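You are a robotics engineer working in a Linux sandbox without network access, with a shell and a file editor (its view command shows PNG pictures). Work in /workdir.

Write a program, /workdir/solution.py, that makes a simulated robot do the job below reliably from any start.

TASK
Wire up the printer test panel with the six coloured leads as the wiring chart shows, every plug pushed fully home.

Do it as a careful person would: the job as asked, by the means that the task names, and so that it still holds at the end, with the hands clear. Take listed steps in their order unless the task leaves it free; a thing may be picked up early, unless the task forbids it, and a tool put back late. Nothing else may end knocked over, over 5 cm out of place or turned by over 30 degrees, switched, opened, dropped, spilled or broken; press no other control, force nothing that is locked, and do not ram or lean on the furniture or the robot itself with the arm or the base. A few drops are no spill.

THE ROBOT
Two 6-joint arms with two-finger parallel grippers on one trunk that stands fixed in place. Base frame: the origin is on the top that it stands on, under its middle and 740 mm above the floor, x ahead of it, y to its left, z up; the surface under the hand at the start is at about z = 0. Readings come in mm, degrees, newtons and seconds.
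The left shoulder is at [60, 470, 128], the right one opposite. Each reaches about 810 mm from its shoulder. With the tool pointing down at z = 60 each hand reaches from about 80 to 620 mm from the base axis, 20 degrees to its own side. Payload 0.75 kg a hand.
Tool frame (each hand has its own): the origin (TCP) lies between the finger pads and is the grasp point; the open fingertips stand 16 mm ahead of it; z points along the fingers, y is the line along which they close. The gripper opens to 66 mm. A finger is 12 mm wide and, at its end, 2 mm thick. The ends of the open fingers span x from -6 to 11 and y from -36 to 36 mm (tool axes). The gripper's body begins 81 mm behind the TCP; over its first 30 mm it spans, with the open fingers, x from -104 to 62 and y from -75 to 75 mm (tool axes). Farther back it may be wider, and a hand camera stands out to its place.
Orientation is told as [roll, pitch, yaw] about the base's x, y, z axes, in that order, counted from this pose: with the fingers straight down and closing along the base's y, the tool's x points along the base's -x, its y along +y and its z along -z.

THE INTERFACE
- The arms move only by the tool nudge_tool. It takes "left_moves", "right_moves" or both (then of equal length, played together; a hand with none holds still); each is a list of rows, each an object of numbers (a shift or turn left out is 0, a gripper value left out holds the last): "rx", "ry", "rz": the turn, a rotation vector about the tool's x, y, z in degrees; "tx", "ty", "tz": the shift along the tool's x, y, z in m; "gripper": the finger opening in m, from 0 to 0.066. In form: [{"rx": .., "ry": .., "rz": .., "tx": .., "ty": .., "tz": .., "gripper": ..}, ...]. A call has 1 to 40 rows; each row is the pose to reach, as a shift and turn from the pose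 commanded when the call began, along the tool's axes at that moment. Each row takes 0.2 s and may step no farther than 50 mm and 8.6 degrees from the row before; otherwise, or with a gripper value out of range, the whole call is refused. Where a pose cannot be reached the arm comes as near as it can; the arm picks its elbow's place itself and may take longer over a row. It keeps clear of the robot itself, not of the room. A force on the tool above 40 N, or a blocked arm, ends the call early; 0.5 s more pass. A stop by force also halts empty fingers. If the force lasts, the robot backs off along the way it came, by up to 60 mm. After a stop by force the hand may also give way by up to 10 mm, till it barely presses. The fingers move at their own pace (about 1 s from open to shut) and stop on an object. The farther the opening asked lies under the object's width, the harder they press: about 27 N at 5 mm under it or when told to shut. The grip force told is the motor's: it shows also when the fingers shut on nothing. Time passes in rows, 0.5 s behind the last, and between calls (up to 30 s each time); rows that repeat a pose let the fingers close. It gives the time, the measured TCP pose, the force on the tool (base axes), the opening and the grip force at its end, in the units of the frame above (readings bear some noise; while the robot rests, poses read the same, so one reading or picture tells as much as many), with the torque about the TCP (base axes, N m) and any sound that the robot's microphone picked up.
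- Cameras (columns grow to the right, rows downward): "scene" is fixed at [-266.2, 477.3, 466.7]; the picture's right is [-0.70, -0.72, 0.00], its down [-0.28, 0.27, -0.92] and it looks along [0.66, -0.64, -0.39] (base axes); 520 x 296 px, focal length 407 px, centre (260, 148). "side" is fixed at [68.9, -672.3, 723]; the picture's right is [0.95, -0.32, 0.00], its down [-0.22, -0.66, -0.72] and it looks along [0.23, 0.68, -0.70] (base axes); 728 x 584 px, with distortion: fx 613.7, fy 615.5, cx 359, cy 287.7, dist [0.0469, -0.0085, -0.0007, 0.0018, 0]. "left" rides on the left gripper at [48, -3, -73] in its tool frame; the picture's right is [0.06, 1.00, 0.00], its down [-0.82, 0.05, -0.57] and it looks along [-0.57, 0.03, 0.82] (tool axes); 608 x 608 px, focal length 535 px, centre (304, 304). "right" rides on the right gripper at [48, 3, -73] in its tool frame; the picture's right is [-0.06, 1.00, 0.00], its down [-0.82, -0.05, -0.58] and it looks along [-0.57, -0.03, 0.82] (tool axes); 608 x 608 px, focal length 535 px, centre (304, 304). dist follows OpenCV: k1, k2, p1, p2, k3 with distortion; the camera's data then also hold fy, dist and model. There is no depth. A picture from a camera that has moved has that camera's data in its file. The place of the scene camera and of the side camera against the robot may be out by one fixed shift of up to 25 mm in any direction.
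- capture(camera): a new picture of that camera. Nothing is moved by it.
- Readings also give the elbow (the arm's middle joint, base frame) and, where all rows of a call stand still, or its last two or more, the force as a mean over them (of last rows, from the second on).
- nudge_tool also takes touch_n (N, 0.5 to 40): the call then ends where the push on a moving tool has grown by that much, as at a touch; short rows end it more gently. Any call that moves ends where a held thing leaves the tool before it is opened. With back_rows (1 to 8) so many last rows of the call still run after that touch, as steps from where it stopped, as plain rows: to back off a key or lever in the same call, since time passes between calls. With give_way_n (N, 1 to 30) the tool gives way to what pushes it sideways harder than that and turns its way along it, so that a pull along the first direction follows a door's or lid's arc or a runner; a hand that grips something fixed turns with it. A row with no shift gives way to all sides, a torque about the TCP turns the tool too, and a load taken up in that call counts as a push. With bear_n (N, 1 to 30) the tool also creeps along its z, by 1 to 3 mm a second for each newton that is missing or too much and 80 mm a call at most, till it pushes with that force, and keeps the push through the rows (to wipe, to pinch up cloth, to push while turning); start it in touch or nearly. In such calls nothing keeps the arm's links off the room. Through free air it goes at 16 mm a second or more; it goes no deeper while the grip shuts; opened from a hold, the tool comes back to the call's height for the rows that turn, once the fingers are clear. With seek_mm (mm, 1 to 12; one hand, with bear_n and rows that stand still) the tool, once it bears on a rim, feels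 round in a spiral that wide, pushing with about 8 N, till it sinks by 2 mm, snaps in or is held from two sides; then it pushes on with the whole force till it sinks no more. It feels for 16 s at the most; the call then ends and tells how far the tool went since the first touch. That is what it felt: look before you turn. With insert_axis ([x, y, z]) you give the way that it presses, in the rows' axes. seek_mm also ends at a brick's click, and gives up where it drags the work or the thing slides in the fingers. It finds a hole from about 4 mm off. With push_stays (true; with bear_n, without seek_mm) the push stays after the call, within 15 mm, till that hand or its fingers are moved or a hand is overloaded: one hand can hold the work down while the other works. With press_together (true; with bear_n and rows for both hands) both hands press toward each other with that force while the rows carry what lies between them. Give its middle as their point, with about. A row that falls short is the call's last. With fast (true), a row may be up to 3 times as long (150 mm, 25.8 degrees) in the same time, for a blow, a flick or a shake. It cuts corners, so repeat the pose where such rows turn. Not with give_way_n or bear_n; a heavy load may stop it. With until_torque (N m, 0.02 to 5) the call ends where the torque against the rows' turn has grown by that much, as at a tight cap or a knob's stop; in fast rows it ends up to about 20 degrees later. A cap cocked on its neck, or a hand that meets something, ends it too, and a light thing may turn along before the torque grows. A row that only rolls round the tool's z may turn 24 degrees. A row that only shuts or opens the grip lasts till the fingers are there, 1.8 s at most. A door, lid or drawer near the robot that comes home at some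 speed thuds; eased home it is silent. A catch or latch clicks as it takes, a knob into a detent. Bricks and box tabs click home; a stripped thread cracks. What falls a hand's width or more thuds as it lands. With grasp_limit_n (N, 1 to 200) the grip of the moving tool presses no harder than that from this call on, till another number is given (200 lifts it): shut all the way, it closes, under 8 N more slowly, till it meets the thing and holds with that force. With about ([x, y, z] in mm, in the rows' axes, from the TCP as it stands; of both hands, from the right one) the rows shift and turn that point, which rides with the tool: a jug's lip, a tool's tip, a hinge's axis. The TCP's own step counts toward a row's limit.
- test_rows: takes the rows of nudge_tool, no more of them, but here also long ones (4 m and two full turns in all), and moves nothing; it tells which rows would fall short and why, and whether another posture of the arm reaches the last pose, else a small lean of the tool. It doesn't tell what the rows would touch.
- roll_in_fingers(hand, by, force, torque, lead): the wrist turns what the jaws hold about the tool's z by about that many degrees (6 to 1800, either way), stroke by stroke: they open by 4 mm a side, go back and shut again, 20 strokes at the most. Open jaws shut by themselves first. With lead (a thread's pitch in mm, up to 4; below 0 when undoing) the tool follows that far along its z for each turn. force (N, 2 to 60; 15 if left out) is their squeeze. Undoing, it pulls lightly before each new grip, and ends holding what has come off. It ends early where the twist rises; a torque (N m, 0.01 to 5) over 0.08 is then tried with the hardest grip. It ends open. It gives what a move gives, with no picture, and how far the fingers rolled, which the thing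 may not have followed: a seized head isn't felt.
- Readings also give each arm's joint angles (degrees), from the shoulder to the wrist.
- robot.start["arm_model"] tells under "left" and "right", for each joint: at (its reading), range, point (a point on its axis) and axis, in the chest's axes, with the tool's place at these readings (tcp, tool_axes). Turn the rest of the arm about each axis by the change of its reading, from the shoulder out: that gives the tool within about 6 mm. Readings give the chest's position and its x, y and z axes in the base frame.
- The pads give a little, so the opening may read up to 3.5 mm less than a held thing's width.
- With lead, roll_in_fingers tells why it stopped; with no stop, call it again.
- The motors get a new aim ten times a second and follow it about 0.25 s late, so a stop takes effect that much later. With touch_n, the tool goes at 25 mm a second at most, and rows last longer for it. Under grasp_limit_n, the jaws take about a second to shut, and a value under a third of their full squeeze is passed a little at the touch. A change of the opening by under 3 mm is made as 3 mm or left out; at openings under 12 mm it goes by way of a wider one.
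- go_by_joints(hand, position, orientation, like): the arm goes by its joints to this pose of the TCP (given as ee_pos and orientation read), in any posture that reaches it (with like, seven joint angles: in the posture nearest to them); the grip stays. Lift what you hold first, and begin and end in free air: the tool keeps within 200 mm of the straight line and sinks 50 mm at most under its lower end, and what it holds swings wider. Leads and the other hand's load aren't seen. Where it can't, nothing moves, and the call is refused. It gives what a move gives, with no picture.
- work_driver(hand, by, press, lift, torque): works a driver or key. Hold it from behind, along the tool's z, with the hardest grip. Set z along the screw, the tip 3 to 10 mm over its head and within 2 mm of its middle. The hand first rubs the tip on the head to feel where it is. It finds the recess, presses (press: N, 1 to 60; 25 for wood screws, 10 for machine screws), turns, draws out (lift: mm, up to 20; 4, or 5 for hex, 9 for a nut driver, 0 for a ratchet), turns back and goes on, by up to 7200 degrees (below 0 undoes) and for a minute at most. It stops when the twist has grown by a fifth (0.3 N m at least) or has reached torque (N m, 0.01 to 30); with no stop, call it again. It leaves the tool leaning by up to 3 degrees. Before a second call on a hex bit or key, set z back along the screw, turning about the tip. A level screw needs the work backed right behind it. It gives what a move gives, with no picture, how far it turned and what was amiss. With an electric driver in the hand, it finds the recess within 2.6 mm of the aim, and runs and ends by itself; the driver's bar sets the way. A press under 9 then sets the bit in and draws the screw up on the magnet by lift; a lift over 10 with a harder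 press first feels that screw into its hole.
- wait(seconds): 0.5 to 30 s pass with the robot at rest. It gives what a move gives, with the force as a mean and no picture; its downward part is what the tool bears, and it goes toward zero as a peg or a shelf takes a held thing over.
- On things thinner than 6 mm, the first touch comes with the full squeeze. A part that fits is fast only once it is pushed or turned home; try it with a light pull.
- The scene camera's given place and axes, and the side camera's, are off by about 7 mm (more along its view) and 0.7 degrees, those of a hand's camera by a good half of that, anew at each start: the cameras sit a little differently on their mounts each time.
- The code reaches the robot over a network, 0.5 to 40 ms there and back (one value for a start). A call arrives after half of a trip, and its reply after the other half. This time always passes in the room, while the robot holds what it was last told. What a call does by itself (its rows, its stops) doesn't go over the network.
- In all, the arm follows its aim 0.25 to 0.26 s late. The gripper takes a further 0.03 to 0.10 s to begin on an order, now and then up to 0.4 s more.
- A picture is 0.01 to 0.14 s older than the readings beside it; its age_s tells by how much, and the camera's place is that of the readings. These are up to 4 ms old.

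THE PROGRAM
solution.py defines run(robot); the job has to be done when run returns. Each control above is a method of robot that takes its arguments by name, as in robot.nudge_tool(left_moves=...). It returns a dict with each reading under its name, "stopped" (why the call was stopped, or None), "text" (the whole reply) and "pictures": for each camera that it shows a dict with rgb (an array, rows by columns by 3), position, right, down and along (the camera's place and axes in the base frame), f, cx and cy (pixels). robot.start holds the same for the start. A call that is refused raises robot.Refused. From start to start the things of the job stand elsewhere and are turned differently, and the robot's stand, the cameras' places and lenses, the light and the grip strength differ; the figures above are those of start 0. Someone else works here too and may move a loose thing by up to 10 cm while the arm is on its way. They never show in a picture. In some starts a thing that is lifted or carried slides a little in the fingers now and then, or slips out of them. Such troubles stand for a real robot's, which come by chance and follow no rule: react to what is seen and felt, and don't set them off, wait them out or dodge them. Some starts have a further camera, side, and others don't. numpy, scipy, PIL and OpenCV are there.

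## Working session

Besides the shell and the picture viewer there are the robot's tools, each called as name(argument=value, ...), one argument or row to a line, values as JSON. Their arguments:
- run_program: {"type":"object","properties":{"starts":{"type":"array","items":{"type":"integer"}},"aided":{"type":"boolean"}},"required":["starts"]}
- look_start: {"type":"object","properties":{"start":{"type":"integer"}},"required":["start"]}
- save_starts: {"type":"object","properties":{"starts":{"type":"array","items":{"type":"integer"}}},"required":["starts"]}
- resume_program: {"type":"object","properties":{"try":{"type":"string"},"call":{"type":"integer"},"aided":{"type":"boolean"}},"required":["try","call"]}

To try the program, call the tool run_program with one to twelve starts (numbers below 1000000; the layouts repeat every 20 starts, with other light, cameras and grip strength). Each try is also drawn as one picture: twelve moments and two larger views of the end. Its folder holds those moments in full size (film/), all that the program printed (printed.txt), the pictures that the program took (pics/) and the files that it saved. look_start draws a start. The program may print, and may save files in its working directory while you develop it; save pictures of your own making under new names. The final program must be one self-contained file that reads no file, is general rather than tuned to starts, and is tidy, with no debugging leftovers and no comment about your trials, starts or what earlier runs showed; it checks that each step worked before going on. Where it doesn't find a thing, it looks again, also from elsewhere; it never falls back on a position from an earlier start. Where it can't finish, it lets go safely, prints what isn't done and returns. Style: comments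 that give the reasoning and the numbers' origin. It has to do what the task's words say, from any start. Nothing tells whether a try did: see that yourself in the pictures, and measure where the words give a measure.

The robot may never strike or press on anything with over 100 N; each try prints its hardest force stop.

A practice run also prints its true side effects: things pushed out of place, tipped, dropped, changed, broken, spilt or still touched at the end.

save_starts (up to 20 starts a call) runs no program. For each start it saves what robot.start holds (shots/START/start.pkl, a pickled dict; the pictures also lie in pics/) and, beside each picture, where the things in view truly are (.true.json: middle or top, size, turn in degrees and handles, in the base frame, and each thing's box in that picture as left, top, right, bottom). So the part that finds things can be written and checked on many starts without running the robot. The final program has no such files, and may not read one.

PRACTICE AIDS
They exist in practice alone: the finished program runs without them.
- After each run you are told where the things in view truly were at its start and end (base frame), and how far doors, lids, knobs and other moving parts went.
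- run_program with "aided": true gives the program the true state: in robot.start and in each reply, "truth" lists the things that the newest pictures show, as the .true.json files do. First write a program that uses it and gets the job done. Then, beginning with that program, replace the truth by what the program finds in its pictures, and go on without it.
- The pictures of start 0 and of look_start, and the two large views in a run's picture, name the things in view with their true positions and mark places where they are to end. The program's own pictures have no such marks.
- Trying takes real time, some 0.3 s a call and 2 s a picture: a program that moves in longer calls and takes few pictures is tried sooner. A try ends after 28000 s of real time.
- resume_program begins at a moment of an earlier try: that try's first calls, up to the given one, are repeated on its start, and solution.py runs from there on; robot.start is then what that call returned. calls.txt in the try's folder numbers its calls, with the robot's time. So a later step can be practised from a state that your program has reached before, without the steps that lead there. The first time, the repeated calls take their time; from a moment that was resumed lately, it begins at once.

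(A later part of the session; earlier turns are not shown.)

```bash
cd /workdir && cat > dev/sheet.py <<'EOF'
import pickle,cv2,numpy as np,sys
def sheet(ims,path,cols=3,size=None,labels=None):
    out=[]
    for i,im in enumerate(ims):
        im=np.ascontiguousarray(im)
        if size: im=cv2.resize(im,size if isinstance(size,tuple) else (size,size),interpolation=cv2.INTER_AREA if im.shape[1]>(size[0] if isinstance(size,tuple) else size) else cv2.INTER_CUBIC)
        if labels: cv2.putText(im,str(labels[i]),(4,16),cv2.FONT_HERSHEY_SIMPLEX,0.5,(255,255,0),1,cv2.LINE_AA)
        out.append(im)
    while len(out)%cols: out.append(np.zeros_like(out[0]))
    cv2.imwrite(path,np.vstack([np.hstack(out[i:i+cols]) for i in range(0,len(out),cols)])[:,:,::-1])
EOF
python3 -c "
import sys; sys.path.insert(0,'dev')
from sheet import *
L=[e for e in pickle.load(open('runs/002_start0/log.pkl','rb')) if 'pic' in e]
sheet([L[i]['pic']['rgb'][::-1,::-1] for i in (0,1,2,5,6,7)],'tmp/a.png',3,labels=(0,1,2,5,6,7))
sheet([L[i]['pic']['rgb'][::-1,::-1] for i in (8,9,10,11,13,15)],'tmp/b.png',3,labels=(8,9,10,11,13,15))
"
```

```text
(no output)
```

View /workdir/tmp/a.png

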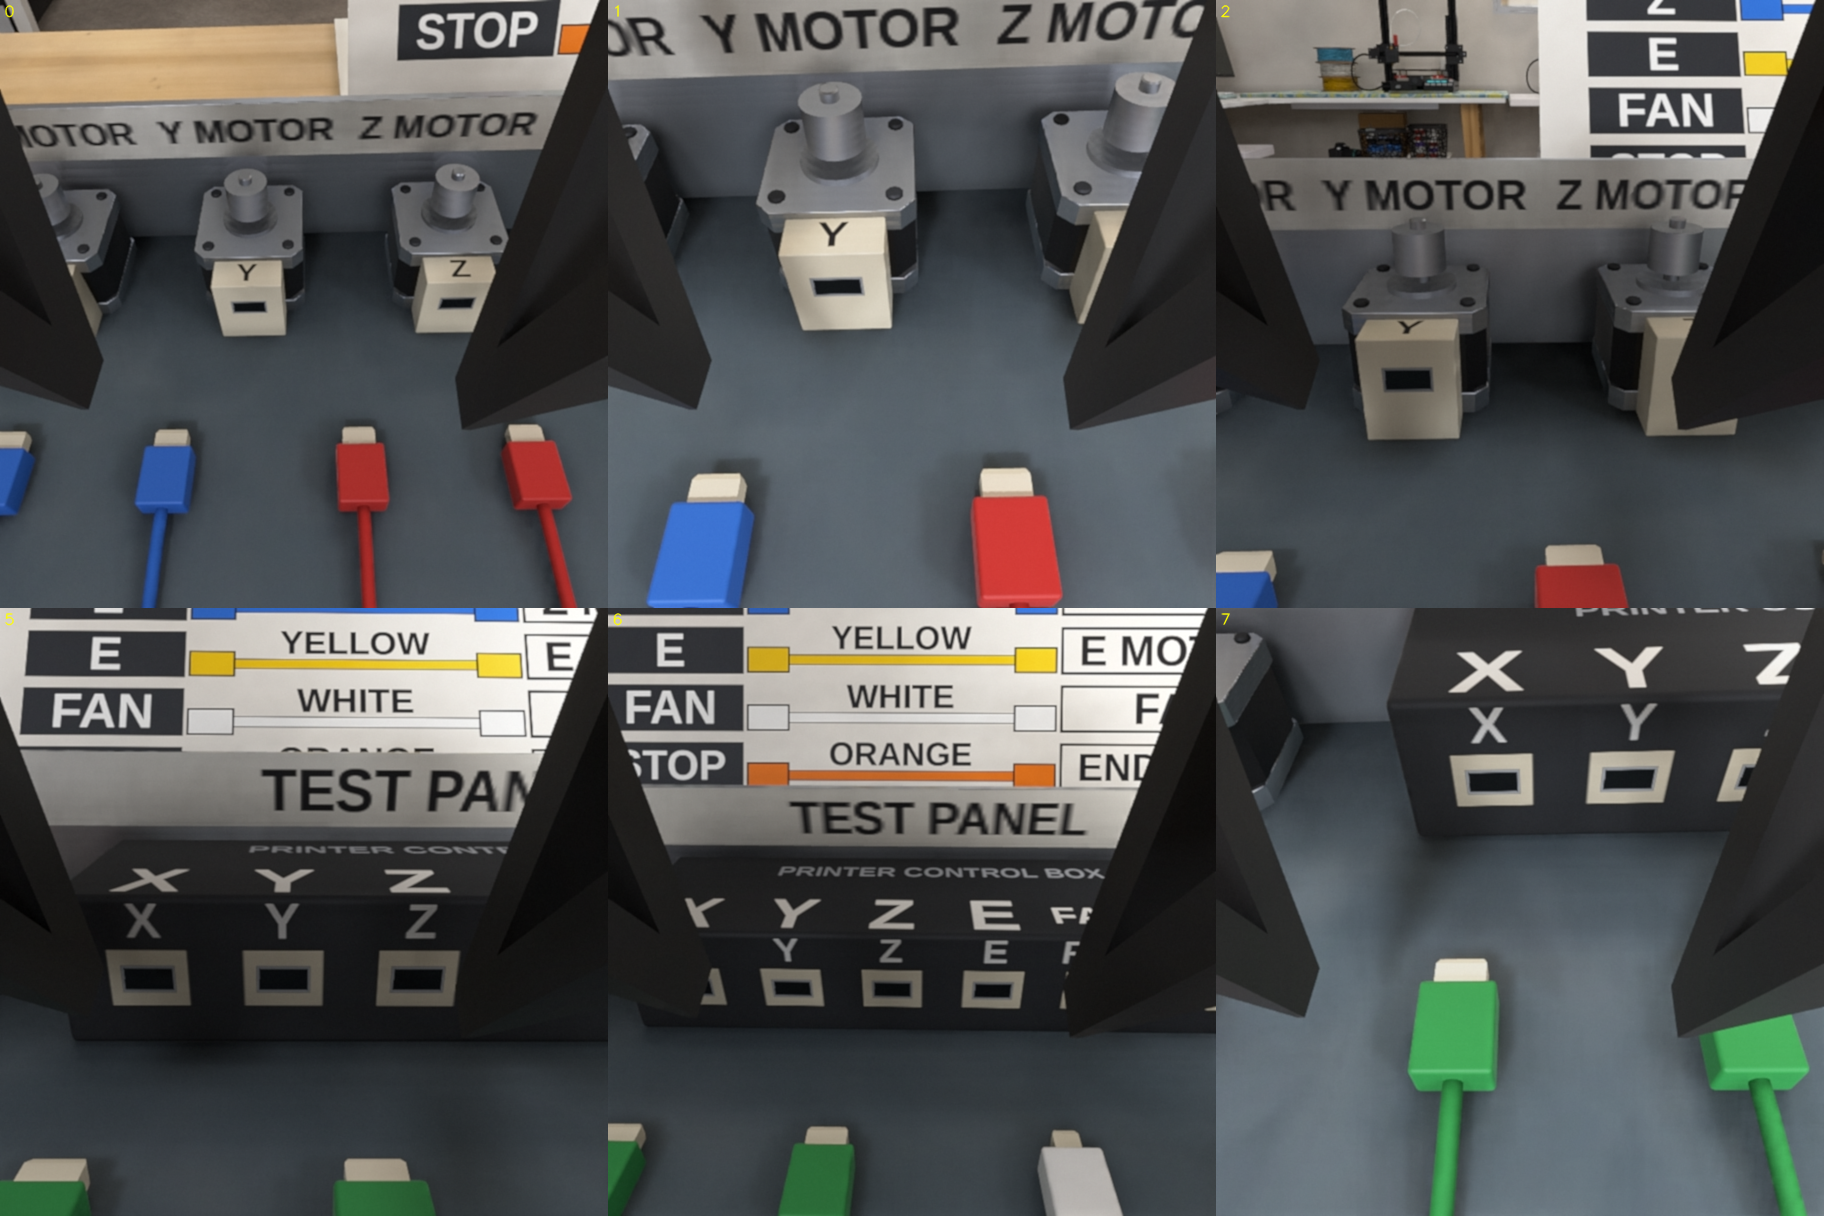

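View /workdir/tmp/b.png

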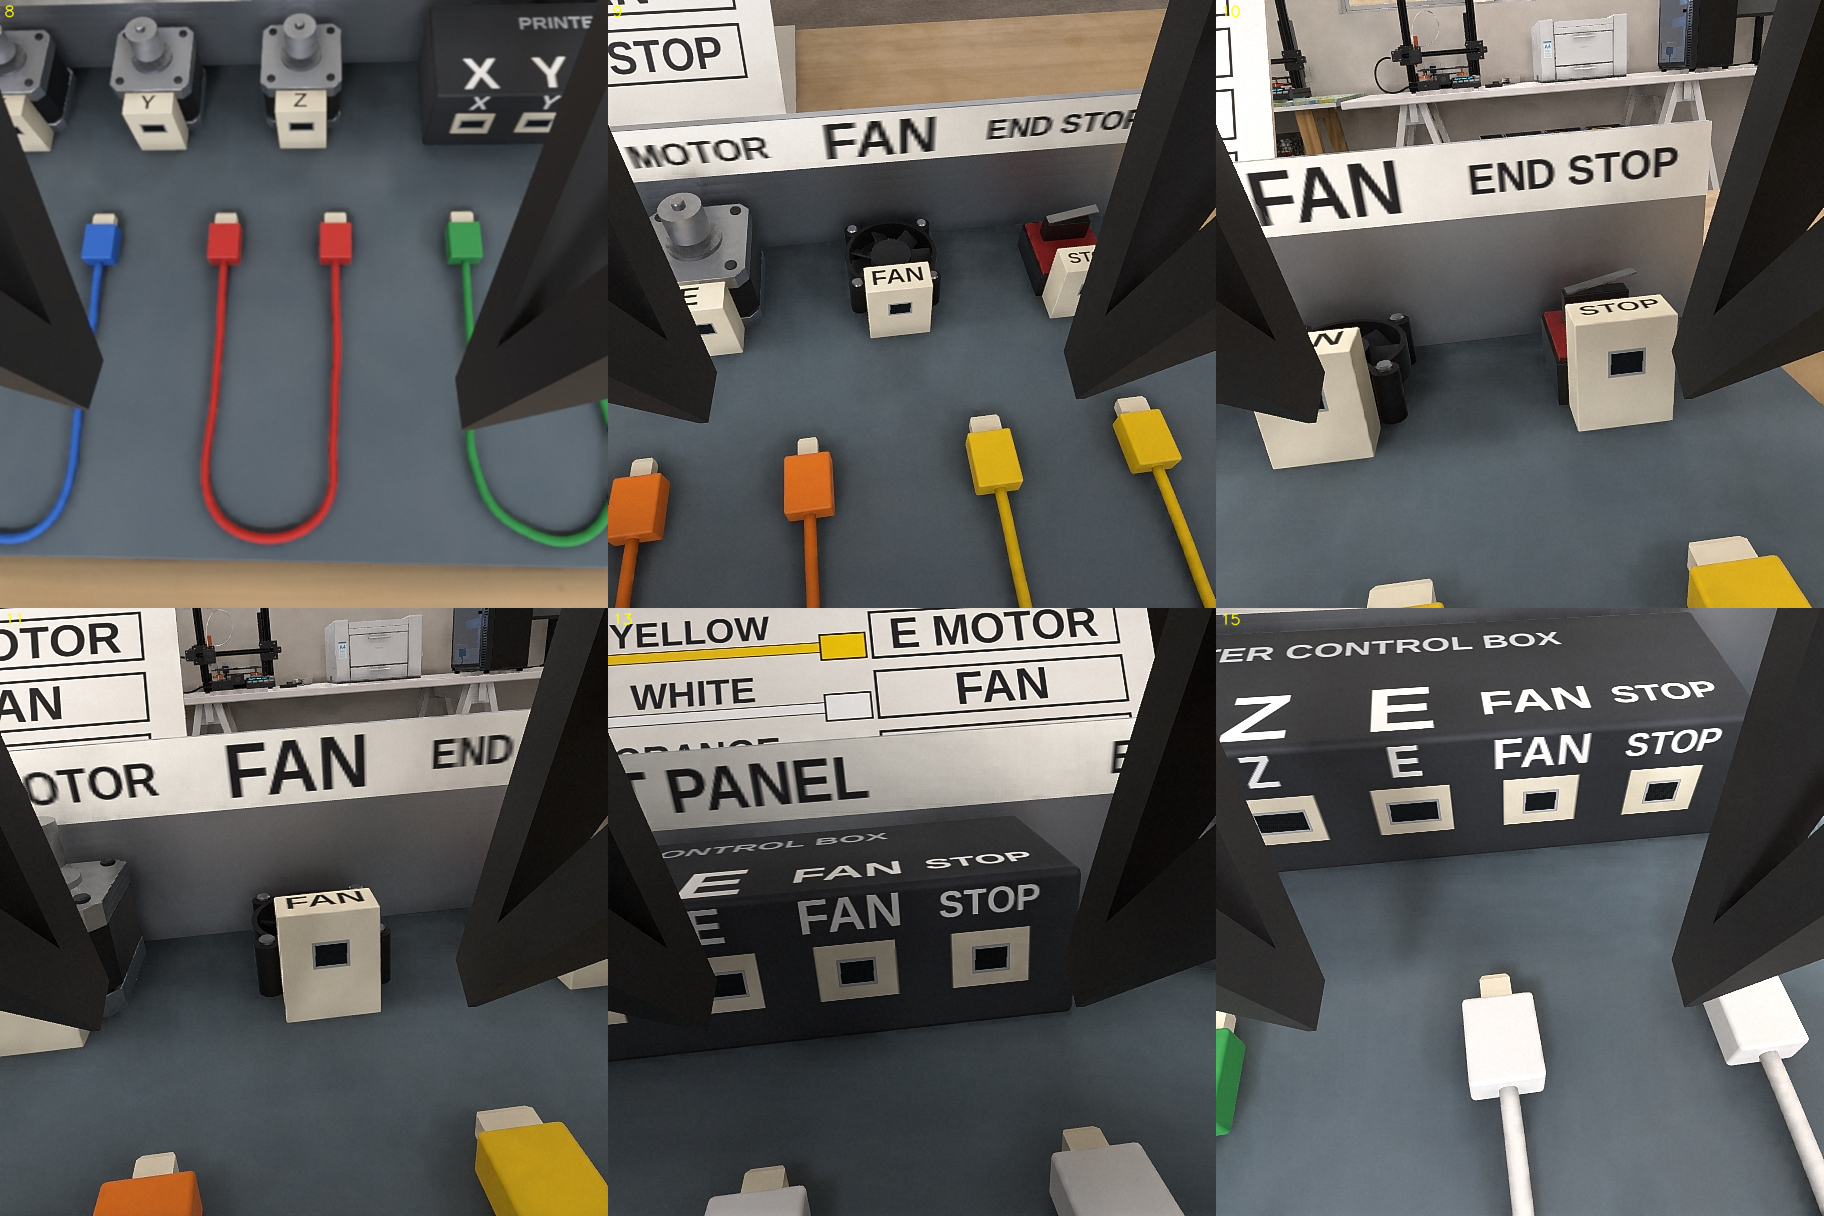

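```bash
cd /workdir && cat > dev/kin.py <<'EOF'
import numpy as np, pickle
from scipy.spatial.transform import Rotation as Rot
R0=np.diag([-1.,1.,-1.])
def ori(rpy): return Rot.from_euler('xyz',rpy,degrees=True).as_matrix()@R0
IDX=[0,1,3,4,5,6]
class Kin:
    def __init__(s,start,side):
        m=start['arm_model'][side]; c=np.array([0,0,128.])
        s.q0=np.radians(np.array(m['at'])[IDX]); s.pt=np.array(m['point'])[IDX]+c
        s.ax=np.array(m['axis'])[IDX]; s.ax/=np.linalg.norm(s.ax,axis=1)[:,None]
        s.tcp=np.array(m['tcp'])+c; s.R=Rot.from_matrix(np.array(m['tool_axes']).T).as_matrix()
    def fk(s,q):
        R=np.eye(3); t=np.zeros(3); A=[];P=[]
        for a,p,d in zip(s.ax,s.pt,q-s.q0):
            A.append(R@a); P.append(R@p+t)
            Q=Rot.from_rotvec(a*d).as_matrix(); t=t+R@(p-Q@p); R=R@Q
        x=R@s.tcp+t; A=np.array(A); P=np.array(P)
        return x,R@s.R,np.vstack([np.cross(A,x-P).T,A.T])
    def ik(s,p,R,q):
        q=q.copy()
        for _ in range(20):
            x,Q,J=s.fk(q); e=np.r_[p-x,Rot.from_matrix(R@Q.T).as_rotvec()]
            q+=np.linalg.solve(J,e)
            if np.abs(e).max()<1e-6: break
        return q
EOF
python3 -c "
import sys; sys.path.insert(0,'dev')
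from kin import *
np.set_printoptions(precision=2,suppress=True,linewidth=200,sign=' ')
st=pickle.load(open('shots/0/start.pkl','rb'))
K={h:Kin(st,h) for h in ('left','right')}
for e in pickle.load(open('runs/002_start0/log.pkl','rb')):
    if 'pic' in e: continue
    h=e['side']; r=e['r']; k=K[h]
    qr=np.radians(np.array(r[h+'_joint angles'])[IDX])
    q=k.ik(np.array(r[h+'_ee_pos']),ori(r[h+'_orientation']),qr); qc=k.ik(e['p'],e['R'],qr)
    J=k.fk(q)[2]; tau=J.T@np.r_[np.array(r[h+'_ft_force'])/1000,r[h+'_moment']]
    print(h[0],e['tag'].ljust(6),np.degrees(q),'cmd-q',np.degrees(qc-q),'tau',tau, 'fkerr %.2f'%np.degrees(np.abs(q-qr).max()))
"
```

```text
r park   [ 35.35 -11.92 102.47   0.16  89.51  35.2 ] cmd-q [-0.06 -0.39  0.61 -0.14 -0.25  0.05] tau [-0.15  0.21 -0.84 -0.08 -0.65  0.04] fkerr 0.10
l mv     [ 48.66  12.27  93.65   0.06  74.54  48.49] cmd-q [-0.18 -0.73  0.36 -0.03 -0.05 -0.07] tau [ 0.04  0.32 -0.29  0.09 -0.4   0.06] fkerr 0.09
l mv     [ 44.68  19.95  93.51   0.11  66.78  44.49] cmd-q [-0.15  0.29 -0.33 -0.08 -0.17 -0.02] tau [ 0.19 -0.43  0.11  0.09  0.32 -0.01] fkerr 0.05
l mv     [ 56.31  11.75 112.46 -35.88  44.54  80.04] cmd-q [ 0.4  -0.64  0.47 -0.6   0.05  0.54] tau [ 0.17  0.04 -1.19 -0.2  -0.66 -0.02] fkerr 0.06
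l mv     [ 48.82   5.38 123.55 -38.5   36.94  77.45] cmd-q [-0.04 -0.32  0.36 -0.33 -0.14 -0.02] tau [ 0.36  0.17 -0.84  0.03 -0.55  0.08] fkerr 0.15
l mv     [ 60.25  21.41  99.13 -35.27  49.44  81.13] cmd-q [ 0.15  0.37 -0.57  0.41 -0.02 -0.05] tau [-0.39  0.31  1.09  0.06  0.61 -0.04] fkerr 0.07
l mv     [ 66.57  41.46  64.27 -30.74  65.18  77.82] cmd-q [ 0.22  0.2  -0.54  0.37 -0.   -0.39] tau [-0.55  0.36  1.21  0.08  0.91  0.01] fkerr 0.08
l mv     [ 68.    51.13  35.44 -18.75  86.27  68.17] cmd-q [ 0.22  0.12 -0.19  0.23 -0.22  0.08] tau [-0.32  0.29  1.22 -0.    1.34  0.03] fkerr 0.07
l mv     [57.85 44.35 55.31 -0.27 81.23 57.95] cmd-q [-0.14 -1.74  1.44  0.31 -0.57 -0.29] tau [ 0.15 -0.41 -1.65  0.03 -1.36  0.03] fkerr 0.11
l mv     [  55.43   19.54   71.91   16.09  100.11   56.42] cmd-q [-0.35 -1.11  0.85  0.5   0.07 -0.08] tau [-0.26 -0.09 -1.23  0.04 -0.96 -0.03] fkerr 0.09
l        [45.3  -8.83 99.71  0.32 89.15 45.45] cmd-q [-0.31 -0.29  0.17 -0.28  0.13 -0.51] tau [ 0.09  0.18 -0.76  0.08 -0.57 -0.01] fkerr 0.05
r mv     [ 28.29  -7.32 116.49   0.33  70.14  27.93] cmd-q [-0.07  0.75  0.18 -0.31 -0.21  0.24] tau [ 0.15 -0.55 -0.53  0.06  0.01  0.01] fkerr 0.07
r mv     [ 21.07 -10.81 142.14 -27.51  22.04  44.15] cmd-q [-0.23 -0.03  0.73 -0.69  0.05  0.48] tau [-0.22 -0.38 -0.34 -0.05  0.    0.02] fkerr 0.15
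r mv     [ 34.6   -5.6  137.18 -36.55  28.23  64.14] cmd-q [-0.    0.2  -0.17 -0.56 -0.2   0.41] tau [-0.62  0.19  0.79 -0.06  0.47 -0.03] fkerr 0.06
r mv     [ 45.09   1.56 128.45 -38.74  34.45  74.55] cmd-q [-0.12 -0.01  0.1  -0.3  -0.37  0.18] tau [-0.39  0.11  0.68  0.    0.37 -0.02] fkerr 0.05
r mv     [ 57.32  16.2  107.41 -36.4   45.68  80.42] cmd-q [ 0.19  0.12 -0.1   0.07 -0.37  0.55] tau [-0.93  0.07  0.95 -0.08  0.65 -0.04] fkerr 0.09
r mv     [ 59.98  17.01  94.52 -20.13  60.03  69.4 ] cmd-q [ 0.23  0.42 -0.72  0.15  0.07 -0.51] tau [-0.27 -0.05  0.89  0.03  0.61  0.02] fkerr 0.03
r mv     [51.13 25.27 87.11 -0.17 67.88 51.25] cmd-q [-0.23  0.12 -0.21  0.2  -0.14 -0.41] tau [ 0.16  0.46  1.52  0.05  0.88  0.03] fkerr 0.09
r st01   [51.13 25.32 86.96 -0.17 67.99 51.24] cmd-q [-0.37  0.24 -0.34  0.2  -0.14 -0.55] tau [-0.23  0.42  1.21 -0.15  0.66  0.01] fkerr 0.04
r st01   [50.97 25.64 86.43 -0.17 68.2  50.98] cmd-q [-0.36  0.09 -0.09  0.2  -0.23 -0.44] tau [ 0.44 -0.11  0.74  0.19  0.57  0.03] fkerr 0.10
r st01   [50.81 25.57 86.41 -0.18 68.14 50.92] cmd-q [-0.34  0.33 -0.36  0.22 -0.06 -0.52] tau [ 0.43  0.63  1.4   0.21  0.72  0.04] fkerr 0.11
r st01   [50.51 25.96 85.82 -0.1  68.4  50.6 ] cmd-q [-0.19  0.11 -0.06  0.14 -0.21 -0.34] tau [ 0.2   0.5   1.21  0.06  0.67  0.01] fkerr 0.10
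r st01   [50.4  26.09 85.72 -0.1  68.38 50.49] cmd-q [-0.22  0.16 -0.24  0.14 -0.07 -0.37] tau [ 0.41  0.54  1.36  0.14  0.73  0.02] fkerr 0.10
r st01   [50.29 26.23 85.56 -0.1  68.39 50.38] cmd-q [-0.25  0.19 -0.38  0.14  0.03 -0.4 ] tau [ 0.55  0.43  1.22  0.24  0.68  0.03] fkerr 0.10
r st0-1  [50.29 26.22 85.56 -0.1  68.41 50.38] cmd-q [-0.11  0.02 -0.08  0.14 -0.1  -0.26] tau [ 0.3   0.47  1.07  0.07  0.57 -0.04] fkerr 0.10
r st0-1  [50.28 26.23 85.54 -0.1  68.42 50.37] cmd-q [ 0.04 -0.16  0.23  0.14 -0.22 -0.11] tau [ 0.02 -0.17 -0.01 -0.04  0.1  -0.01] fkerr 0.10
r st0-1  [50.33 26.25 85.52 -0.18 68.35 50.44] cmd-q [ 0.14 -0.35  0.53  0.22 -0.26 -0.04] tau [ 0.32 -0.34 -0.57  0.05 -0.25 -0.02] fkerr 0.05
r st0-1  [50.39 26.25 85.86 -0.17 68.16 50.41] cmd-q [ 0.21 -0.52  0.48  0.21 -0.19  0.14] tau [-0.32 -0.28 -0.96 -0.13 -0.57 -0.04] fkerr 0.07
r st0-1  [50.56 26.22 85.94 -0.17 68.1  50.48] cmd-q [ 0.19 -0.67  0.68  0.21 -0.24  0.21] tau [-0.02 -0.29 -0.68 -0.04 -0.39 -0.06] fkerr 0.07
r st0-1  [50.62 26.26 86.17 -0.14 68.11 50.52] cmd-q [ 0.28 -0.87  0.73  0.18 -0.37  0.31] tau [ 0.19 -0.32 -1.13 -0.01 -0.67 -0.05] fkerr 0.11
r st11   [50.8  26.26 86.17 -0.14 68.11 50.7 ] cmd-q [ 0.22 -0.66  0.38  0.17 -0.23  0.25] tau [-0.27  0.1  -0.32 -0.18 -0.27 -0.03] fkerr 0.11
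r st11   [50.87 26.24 86.19 -0.14 68.12 50.77] cmd-q [ 0.26 -0.43  0.02  0.17 -0.1   0.3 ] tau [-0.    0.14  0.58 -0.03  0.33 -0.04] fkerr 0.04
r st11   [51.04 26.18 86.2  -0.12 68.3  50.93] cmd-q [ 0.21 -0.17 -0.34  0.16 -0.14  0.25] tau [-0.12  0.36  0.9  -0.08  0.46 -0.02] fkerr 0.04
r st11   [51.17 26.23 85.73 -0.15 68.45 51.08] cmd-q [ 0.19 -0.   -0.22  0.19 -0.15  0.22] tau [-0.15  0.68  1.23 -0.13  0.58 -0.06] fkerr 0.08
r st11   [51.28 26.18 85.49 -0.1  68.51 51.17] cmd-q [ 0.2   0.26 -0.34  0.13 -0.07  0.25] tau [-0.3   0.46  1.18 -0.15  0.67 -0.06] fkerr 0.03
r st11   [51.31 26.5  85.03 -0.17 68.74 51.22] cmd-q [ 0.28  0.15 -0.23  0.2  -0.15  0.31] tau [-0.19  0.32  1.12 -0.11  0.68 -0.03] fkerr 0.07
r st1-1  [51.33 26.5  85.05 -0.18 68.57 51.25] cmd-q [ 0.15 -0.06  0.1   0.22 -0.13  0.17] tau [ 0.32 -0.2   0.33  0.05  0.34 -0.04] fkerr 0.08
r st1-1  [51.32 26.53 85.   -0.11 68.52 51.21] cmd-q [ 0.05 -0.3   0.5   0.15 -0.22  0.09] tau [-0.26 -0.59 -0.34 -0.19  0.02 -0.04] fkerr 0.12
r st1-1  [51.33 26.52 85.41 -0.18 68.2  51.25] cmd-q [-0.08 -0.5   0.45  0.22 -0.04 -0.06] tau [ 0.01 -0.1  -0.51 -0.02 -0.28 -0.  ] fkerr 0.08
r st1-1  [51.32 26.55 85.44 -0.17 68.27 51.23] cmd-q [-0.19 -0.74  0.76  0.2  -0.25 -0.17] tau [-0.21  0.11 -0.56 -0.05 -0.43  0.02] fkerr 0.07
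r st1-1  [51.31 26.42 85.95 -0.15 68.04 51.22] cmd-q [-0.3  -0.82  0.61  0.19 -0.16 -0.27] tau [-0.02  0.33 -0.57 -0.01 -0.51  0.04] fkerr 0.15
r st1-1  [51.12 26.44 86.1  -0.13 68.01 51.22] cmd-q [-0.22 -1.05  0.8   0.17 -0.26 -0.39] tau [ 0.2  -0.12 -0.93  0.11 -0.61  0.04] fkerr 0.10
r st21   [51.1  26.46 86.3  -0.1  68.07 51.19] cmd-q [-0.2  -1.18  0.47  0.14 -0.09 -0.35] tau [ 0.48 -0.58 -1.32  0.24 -0.71  0.03] fkerr 0.04
r st21   [51.08 26.24 86.35 -0.12 68.1  51.18] cmd-q [-0.18 -1.07  0.29  0.15  0.12 -0.34] tau [-0.05 -0.02 -1.16 -0.01 -0.87  0.01] fkerr 0.10
r st21   [51.09 26.25 86.3  -0.15 68.5  51.2 ] cmd-q [-0.2  -1.18  0.21  0.19 -0.04 -0.36] tau [-0.01  0.41 -0.26  0.01 -0.42  0.02] fkerr 0.10
r st21   [51.07 26.24 86.21 -0.12 68.87 51.15] cmd-q [-0.17 -1.29  0.17  0.15 -0.18 -0.32] tau [ 0.01  0.61  0.19  0.02 -0.16  0.03] fkerr 0.09
r st21   [51.06 26.11 86.31 -0.12 68.91 51.15] cmd-q [-0.16 -1.26 -0.06  0.15  0.03 -0.32] tau [ 0.11  0.3  -0.01  0.07 -0.16  0.02] fkerr 0.05
r st21   [51.09 26.07 86.3  -0.17 69.18 51.2 ] cmd-q [-0.2  -1.32 -0.19  0.2  -0.   -0.36] tau [ 0.19  0.37  0.03  0.12 -0.17  0.04] fkerr 0.10
r st2-1  [51.1  25.94 86.19 -0.18 69.27 51.21] cmd-q [-0.2  -1.09  0.05  0.22 -0.33 -0.37] tau [-0.22  0.86  0.29 -0.08 -0.13  0.01] fkerr 0.11
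r st2-1  [51.06 25.92 86.23 -0.13 69.03 51.15] cmd-q [-0.16 -0.96  0.15  0.17 -0.34 -0.32] tau [-0.12  1.    0.59 -0.01  0.02  0.05] fkerr 0.05
r st2-1  [51.06 25.95 86.18 -0.1  68.7  51.15] cmd-q [-0.16 -0.89  0.34  0.14 -0.24 -0.31] tau [ 0.17 -0.15 -0.6   0.1  -0.36  0.06] fkerr 0.05
r st2-1  [51.07 25.87 86.29 -0.13 68.39 51.17] cmd-q [-0.17 -0.7   0.35  0.17 -0.17 -0.33] tau [ 0.46  0.04 -0.3   0.17 -0.21  0.  ] fkerr 0.09
r st2-1  [51.07 25.88 86.27 -0.15 68.26 51.17] cmd-q [-0.17 -0.6   0.5   0.19 -0.28 -0.34] tau [-0.11 -0.13 -0.7  -0.03 -0.44  0.03] fkerr 0.07
r st2-1  [51.05 25.86 86.31 -0.1  68.01 51.13] cmd-q [-0.15 -0.48  0.59  0.14 -0.26 -0.3 ] tau [ 0.11 -0.22 -0.89  0.04 -0.51  0.01] fkerr 0.09
```

```bash
cd /workdir && cat > dev/ba0.py <<'EOF'
import numpy as np,pickle
from scipy.optimize import least_squares
from scipy.spatial.transform import Rotation as Rot
L=[e for e in pickle.load(open('runs/002_start0/log.pkl','rb')) if 'pic' in e]
P=dict(xf=420,y0=-80,bw=22,bh=35,bd=14,zs=32,yZ=180,dy=65,fw=20,fh=14,pitch=30,cw=100,ch=45,xb=420,pf=359,pr=339,yE=-180,dyE=65,wallx=480,zb=32)
def pts(p):
    D={}
    for n,y in dict(Z=p['yZ'],Y=p['yZ']+p['dy'],X=p['yZ']+2*p['dy'],E=p['yE'],F=p['yE']-p['dyE'],S=p['yE']-2*p['dyE']).items():
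        y=y+p['y0'];w=p['bw']/2;x=p['xf']
        D[n+'TL']=(x,y+w,12+p['bh']);D[n+'TR']=(x,y-w,12+p['bh']);D[n+'BL']=(x,y+w,12);D[n+'BR']=(x,y-w,12);D[n+'c']=(x,y,p['zs'])
        D[n+'KL']=(x+p['bd'],y+w,12+p['bh']);D[n+'KR']=(x+p['bd'],y-w,12+p['bh'])
    for k,n in enumerate('xyzefs'):
        y=p['y0']+(2.5-k)*p['pitch'];x=p['xb'];w=p['fw']/2;h=p['fh']/2;z=p['zb']
        D[n+'TL']=(x,y+w,z+h);D[n+'TR']=(x,y-w,z+h);D[n+'BL']=(x,y+w,z-h);D[n+'BR']=(x,y-w,z-h);D[n+'c']=(x,y,z)
    D['boxBL']=(p['xb'],p['y0']+p['cw'],12);D['boxTL']=(p['xb'],p['y0']+p['cw'],12+p['ch']);D['boxBR']=(p['xb'],p['y0']-p['cw'],12);D['boxTR']=(p['xb'],p['y0']-p['cw'],12+p['ch'])
    for n,y in dict(b1=259,b2=201,r1=135,r2=77,g1=11,g2=-47,w1=-113,w2=-171,o1=-237,o2=-295,y1=-361,y2=-419).items():
        D[n+'FL']=(p['pf'],y+7.7,22);D[n+'FR']=(p['pf'],y-7.7,22);D[n+'RL']=(p['pr'],y+7.7,22);D[n+'RR']=(p['pr'],y-7.7,22)
    return D
def plug(n,*a): return dict(zip([n+s for s in('FL','FR','RL','RR')],a))
O={1:dict(YTL=(171,255),YTR=(281,252),YBL=(193,329),YBR=(283,327),YKL=(177,218),YKR=(276,217),Yc=(230,287),**plug('r1',(365,497),(438,496),(369,599),(453,597)),**plug('b2',(72,503),(138,502),(40,603),(121,602))),
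0:dict(YTL=(212,286),YTR=(285,285),YBL=(222,335),YBR=(285,334),Yc=(249,307),ZTL=(420,281),ZBL=(415,332),Zc=(456,303),**plug('b2',(146,446),(193,445),(136,505),(186,504)),**plug('r1',(337,444),(384,443),(337,502),(388,501)),**plug('r2',(507,442),(553,441),(520,499),(571,498))),
8:dict(YTL=(124,116),YTR=(182,115),YBL=(137,150),YBR=(187,149),ZTL=(276,112),ZTR=(329,111),ZBL=(279,148),ZBR=(326,147),xc=(472,124),yc=(535,123),boxBL=(423,143),boxTL=(436,97),**plug('r1',(210,226),(241,226),(208,258),(240,258)),**plug('r2',(320,225),(351,225),(320,257),(351,257)),**plug('b2',(88,227),(120,227),(82,259),(115,259)),**plug('g1',(449,223),(480,223),(449,255),(482,255))),
7:dict(xTL=(234,148),xTR=(318,146),xBL=(242,198),xBR=(317,196),yTL=(374,145),yTR=(458,143),yBL=(370,195),yBR=(445,193),boxBL=(204,229),boxTL=(174,98),**plug('g1',(206,373),(281,373),(193,463),(281,463))),
2:dict(YTL=(142,341),YTR=(245,339),YBL=(152,439),YBR=(245,438),Yc=(192,379),ZBL=(431,436),ZBR=(521,433),r1FL=(322,566),r1FR=(404,564)),
6:dict(yTL=(152,362),yTR=(213,362),yBL=(159,399),yBR=(216,399),zc=(284,381),ec=(385,382),boxBL=(38,419),g2FL=(192,536),g2FR=(246,537),w1FL=(433,540),w1FR=(493,540)),
15:dict(ec=(196,203),fc=(325,192),sc=(446,181),fTL=(288,172),fTR=(364,166),fBL=(288,217),fBR=(358,212),**plug('w1',(247,386),(316,384),(255,475),(329,471)),w2FR=(555,375)),
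9:dict(FTL=(256,285),FTR=(324,282),FBL=(263,338),FBR=(322,333),Fc=(292,308),EBR=(136,350),SBL=(443,317),**plug('o2',(177,454),(222,452),(177,511),(226,508)),**plug('y1',(359,432),(402,429),(368,488),(415,485)),**plug('y2',(507,414),(549,409),(528,466),(573,463))),
10:dict(STL=(359,321),STR=(463,312),SBL=(363,431),SBR=(456,420),Sc=(411,362),FBL=(57,469),FBR=(161,456),y2FL=(475,566),y2FR=(562,557)),
13:dict(fc=(248,363),sc=(382,350),sTL=(343,325),sTR=(421,318),sBL=(346,381),sBR=(421,374),boxTR=(471,262),boxBR=(462,402),w1FL=(102,587),w1FR=(198,578),w2FL=(444,550),w2FR=(530,537))}
keys=list(P);ids=list(O)
def cam(i,d):
    pic=L[i]['pic'];R=np.array([pic['right'],pic['down'],pic['along']]).T
    return Rot.from_rotvec(d[3:]).as_matrix()@R,pic['position']+d[:3]
def res(v):
    p=dict(zip(keys,v));D=pts(p);r=[]
    for k,i in enumerate(ids):
        d=v[len(keys)+6*k:][:6];R,t=cam(i,d)
        for n,uv in O[i].items():
            c=R.T@(np.array(D[n])-t); r+=list(303.5+534.8*c[:2]/c[2]-(607-np.array(uv)))
        r+=list(d[:3]/15)+list(d[3:]/0.1)
    return np.r_[r,(v[:len(keys)]-np.array(list(P.values())))/300]
s=least_squares(res,np.r_[list(P.values()),np.zeros(6*len(ids))],loss='soft_l1',x_scale='jac')
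print({k:round(v,2) for k,v in zip(keys,s.x.tolist())},np.sqrt(np.mean(s.fun**2)))
for k,i in enumerate(ids):
    d=s.x[len(keys)+6*k:][:6];print(i,np.round(d[:3],1),np.round(np.degrees(d[3:]),1))
EOF
python3 dev/ba0.py
```

```text
{'xf': 410.97, 'y0': -79.66, 'bw': 26.48, 'bh': 32.19, 'bd': 12.94, 'zs': 31.56, 'yZ': 174.33, 'dy': 80.67, 'fw': 20.07, 'fh': 16.15, 'pitch': 33.91, 'cw': 106.63, 'ch': 40.76, 'xb': 410.42, 'pf': 357.68, 'pr': 338.15, 'yE': -174.39, 'dyE': 80.62, 'wallx': 480.0, 'zb': 31.12} 1.6532588589676391
1 [ 0.9 -7.8 -1.8] [ 1.  -2.5 -4. ]
0 [ 0.4 -8.9 -2.8] [ 1.1 -3.2 -3.6]
8 [  1.1 -11.1  -3.8] [ 1.  -2.5 -2.6]
7 [-1.5 -9.2 -4.9] [ 0.7 -2.5 -3.3]
2 [ -0.9 -13.4   1.3] [ 1.6 -2.7 -4.6]
6 [-0.8 -9.9  0.6] [ 0.7 -2.1 -2.8]
15 [ 1.2  1.5 -0.7] [-1.2 -0.5 -4. ]
9 [ 1.3 -1.6  1.7] [-0.8 -0.6 -4.1]
10 [-1.8  2.   0.5] [ 2.  -1.  -2.9]
13 [0.1 0.8 1.2] [ 2.5 -0.1 -2.3]
```

```bash
cd /workdir && python3 -c "
import sys; sys.path.insert(0,'dev')
from sheet import *
L=[e for e in pickle.load(open('runs/002_start0/log.pkl','rb')) if 'pic' in e]
f=lambda i,x,y,s: np.clip(L[i]['pic']['rgb'][::-1,::-1][y:y+s,x:x+s].astype(float)*1.25,0,255).astype(np.uint8)
sheet([f(10,350,290,150),f(13,190,300,120),f(15,210,355,150),f(11,460,470,138),f(7,170,340,160),f(9,470,385,120)],'tmp/a.png',3,size=560)
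"
```

```text
(no output)
```

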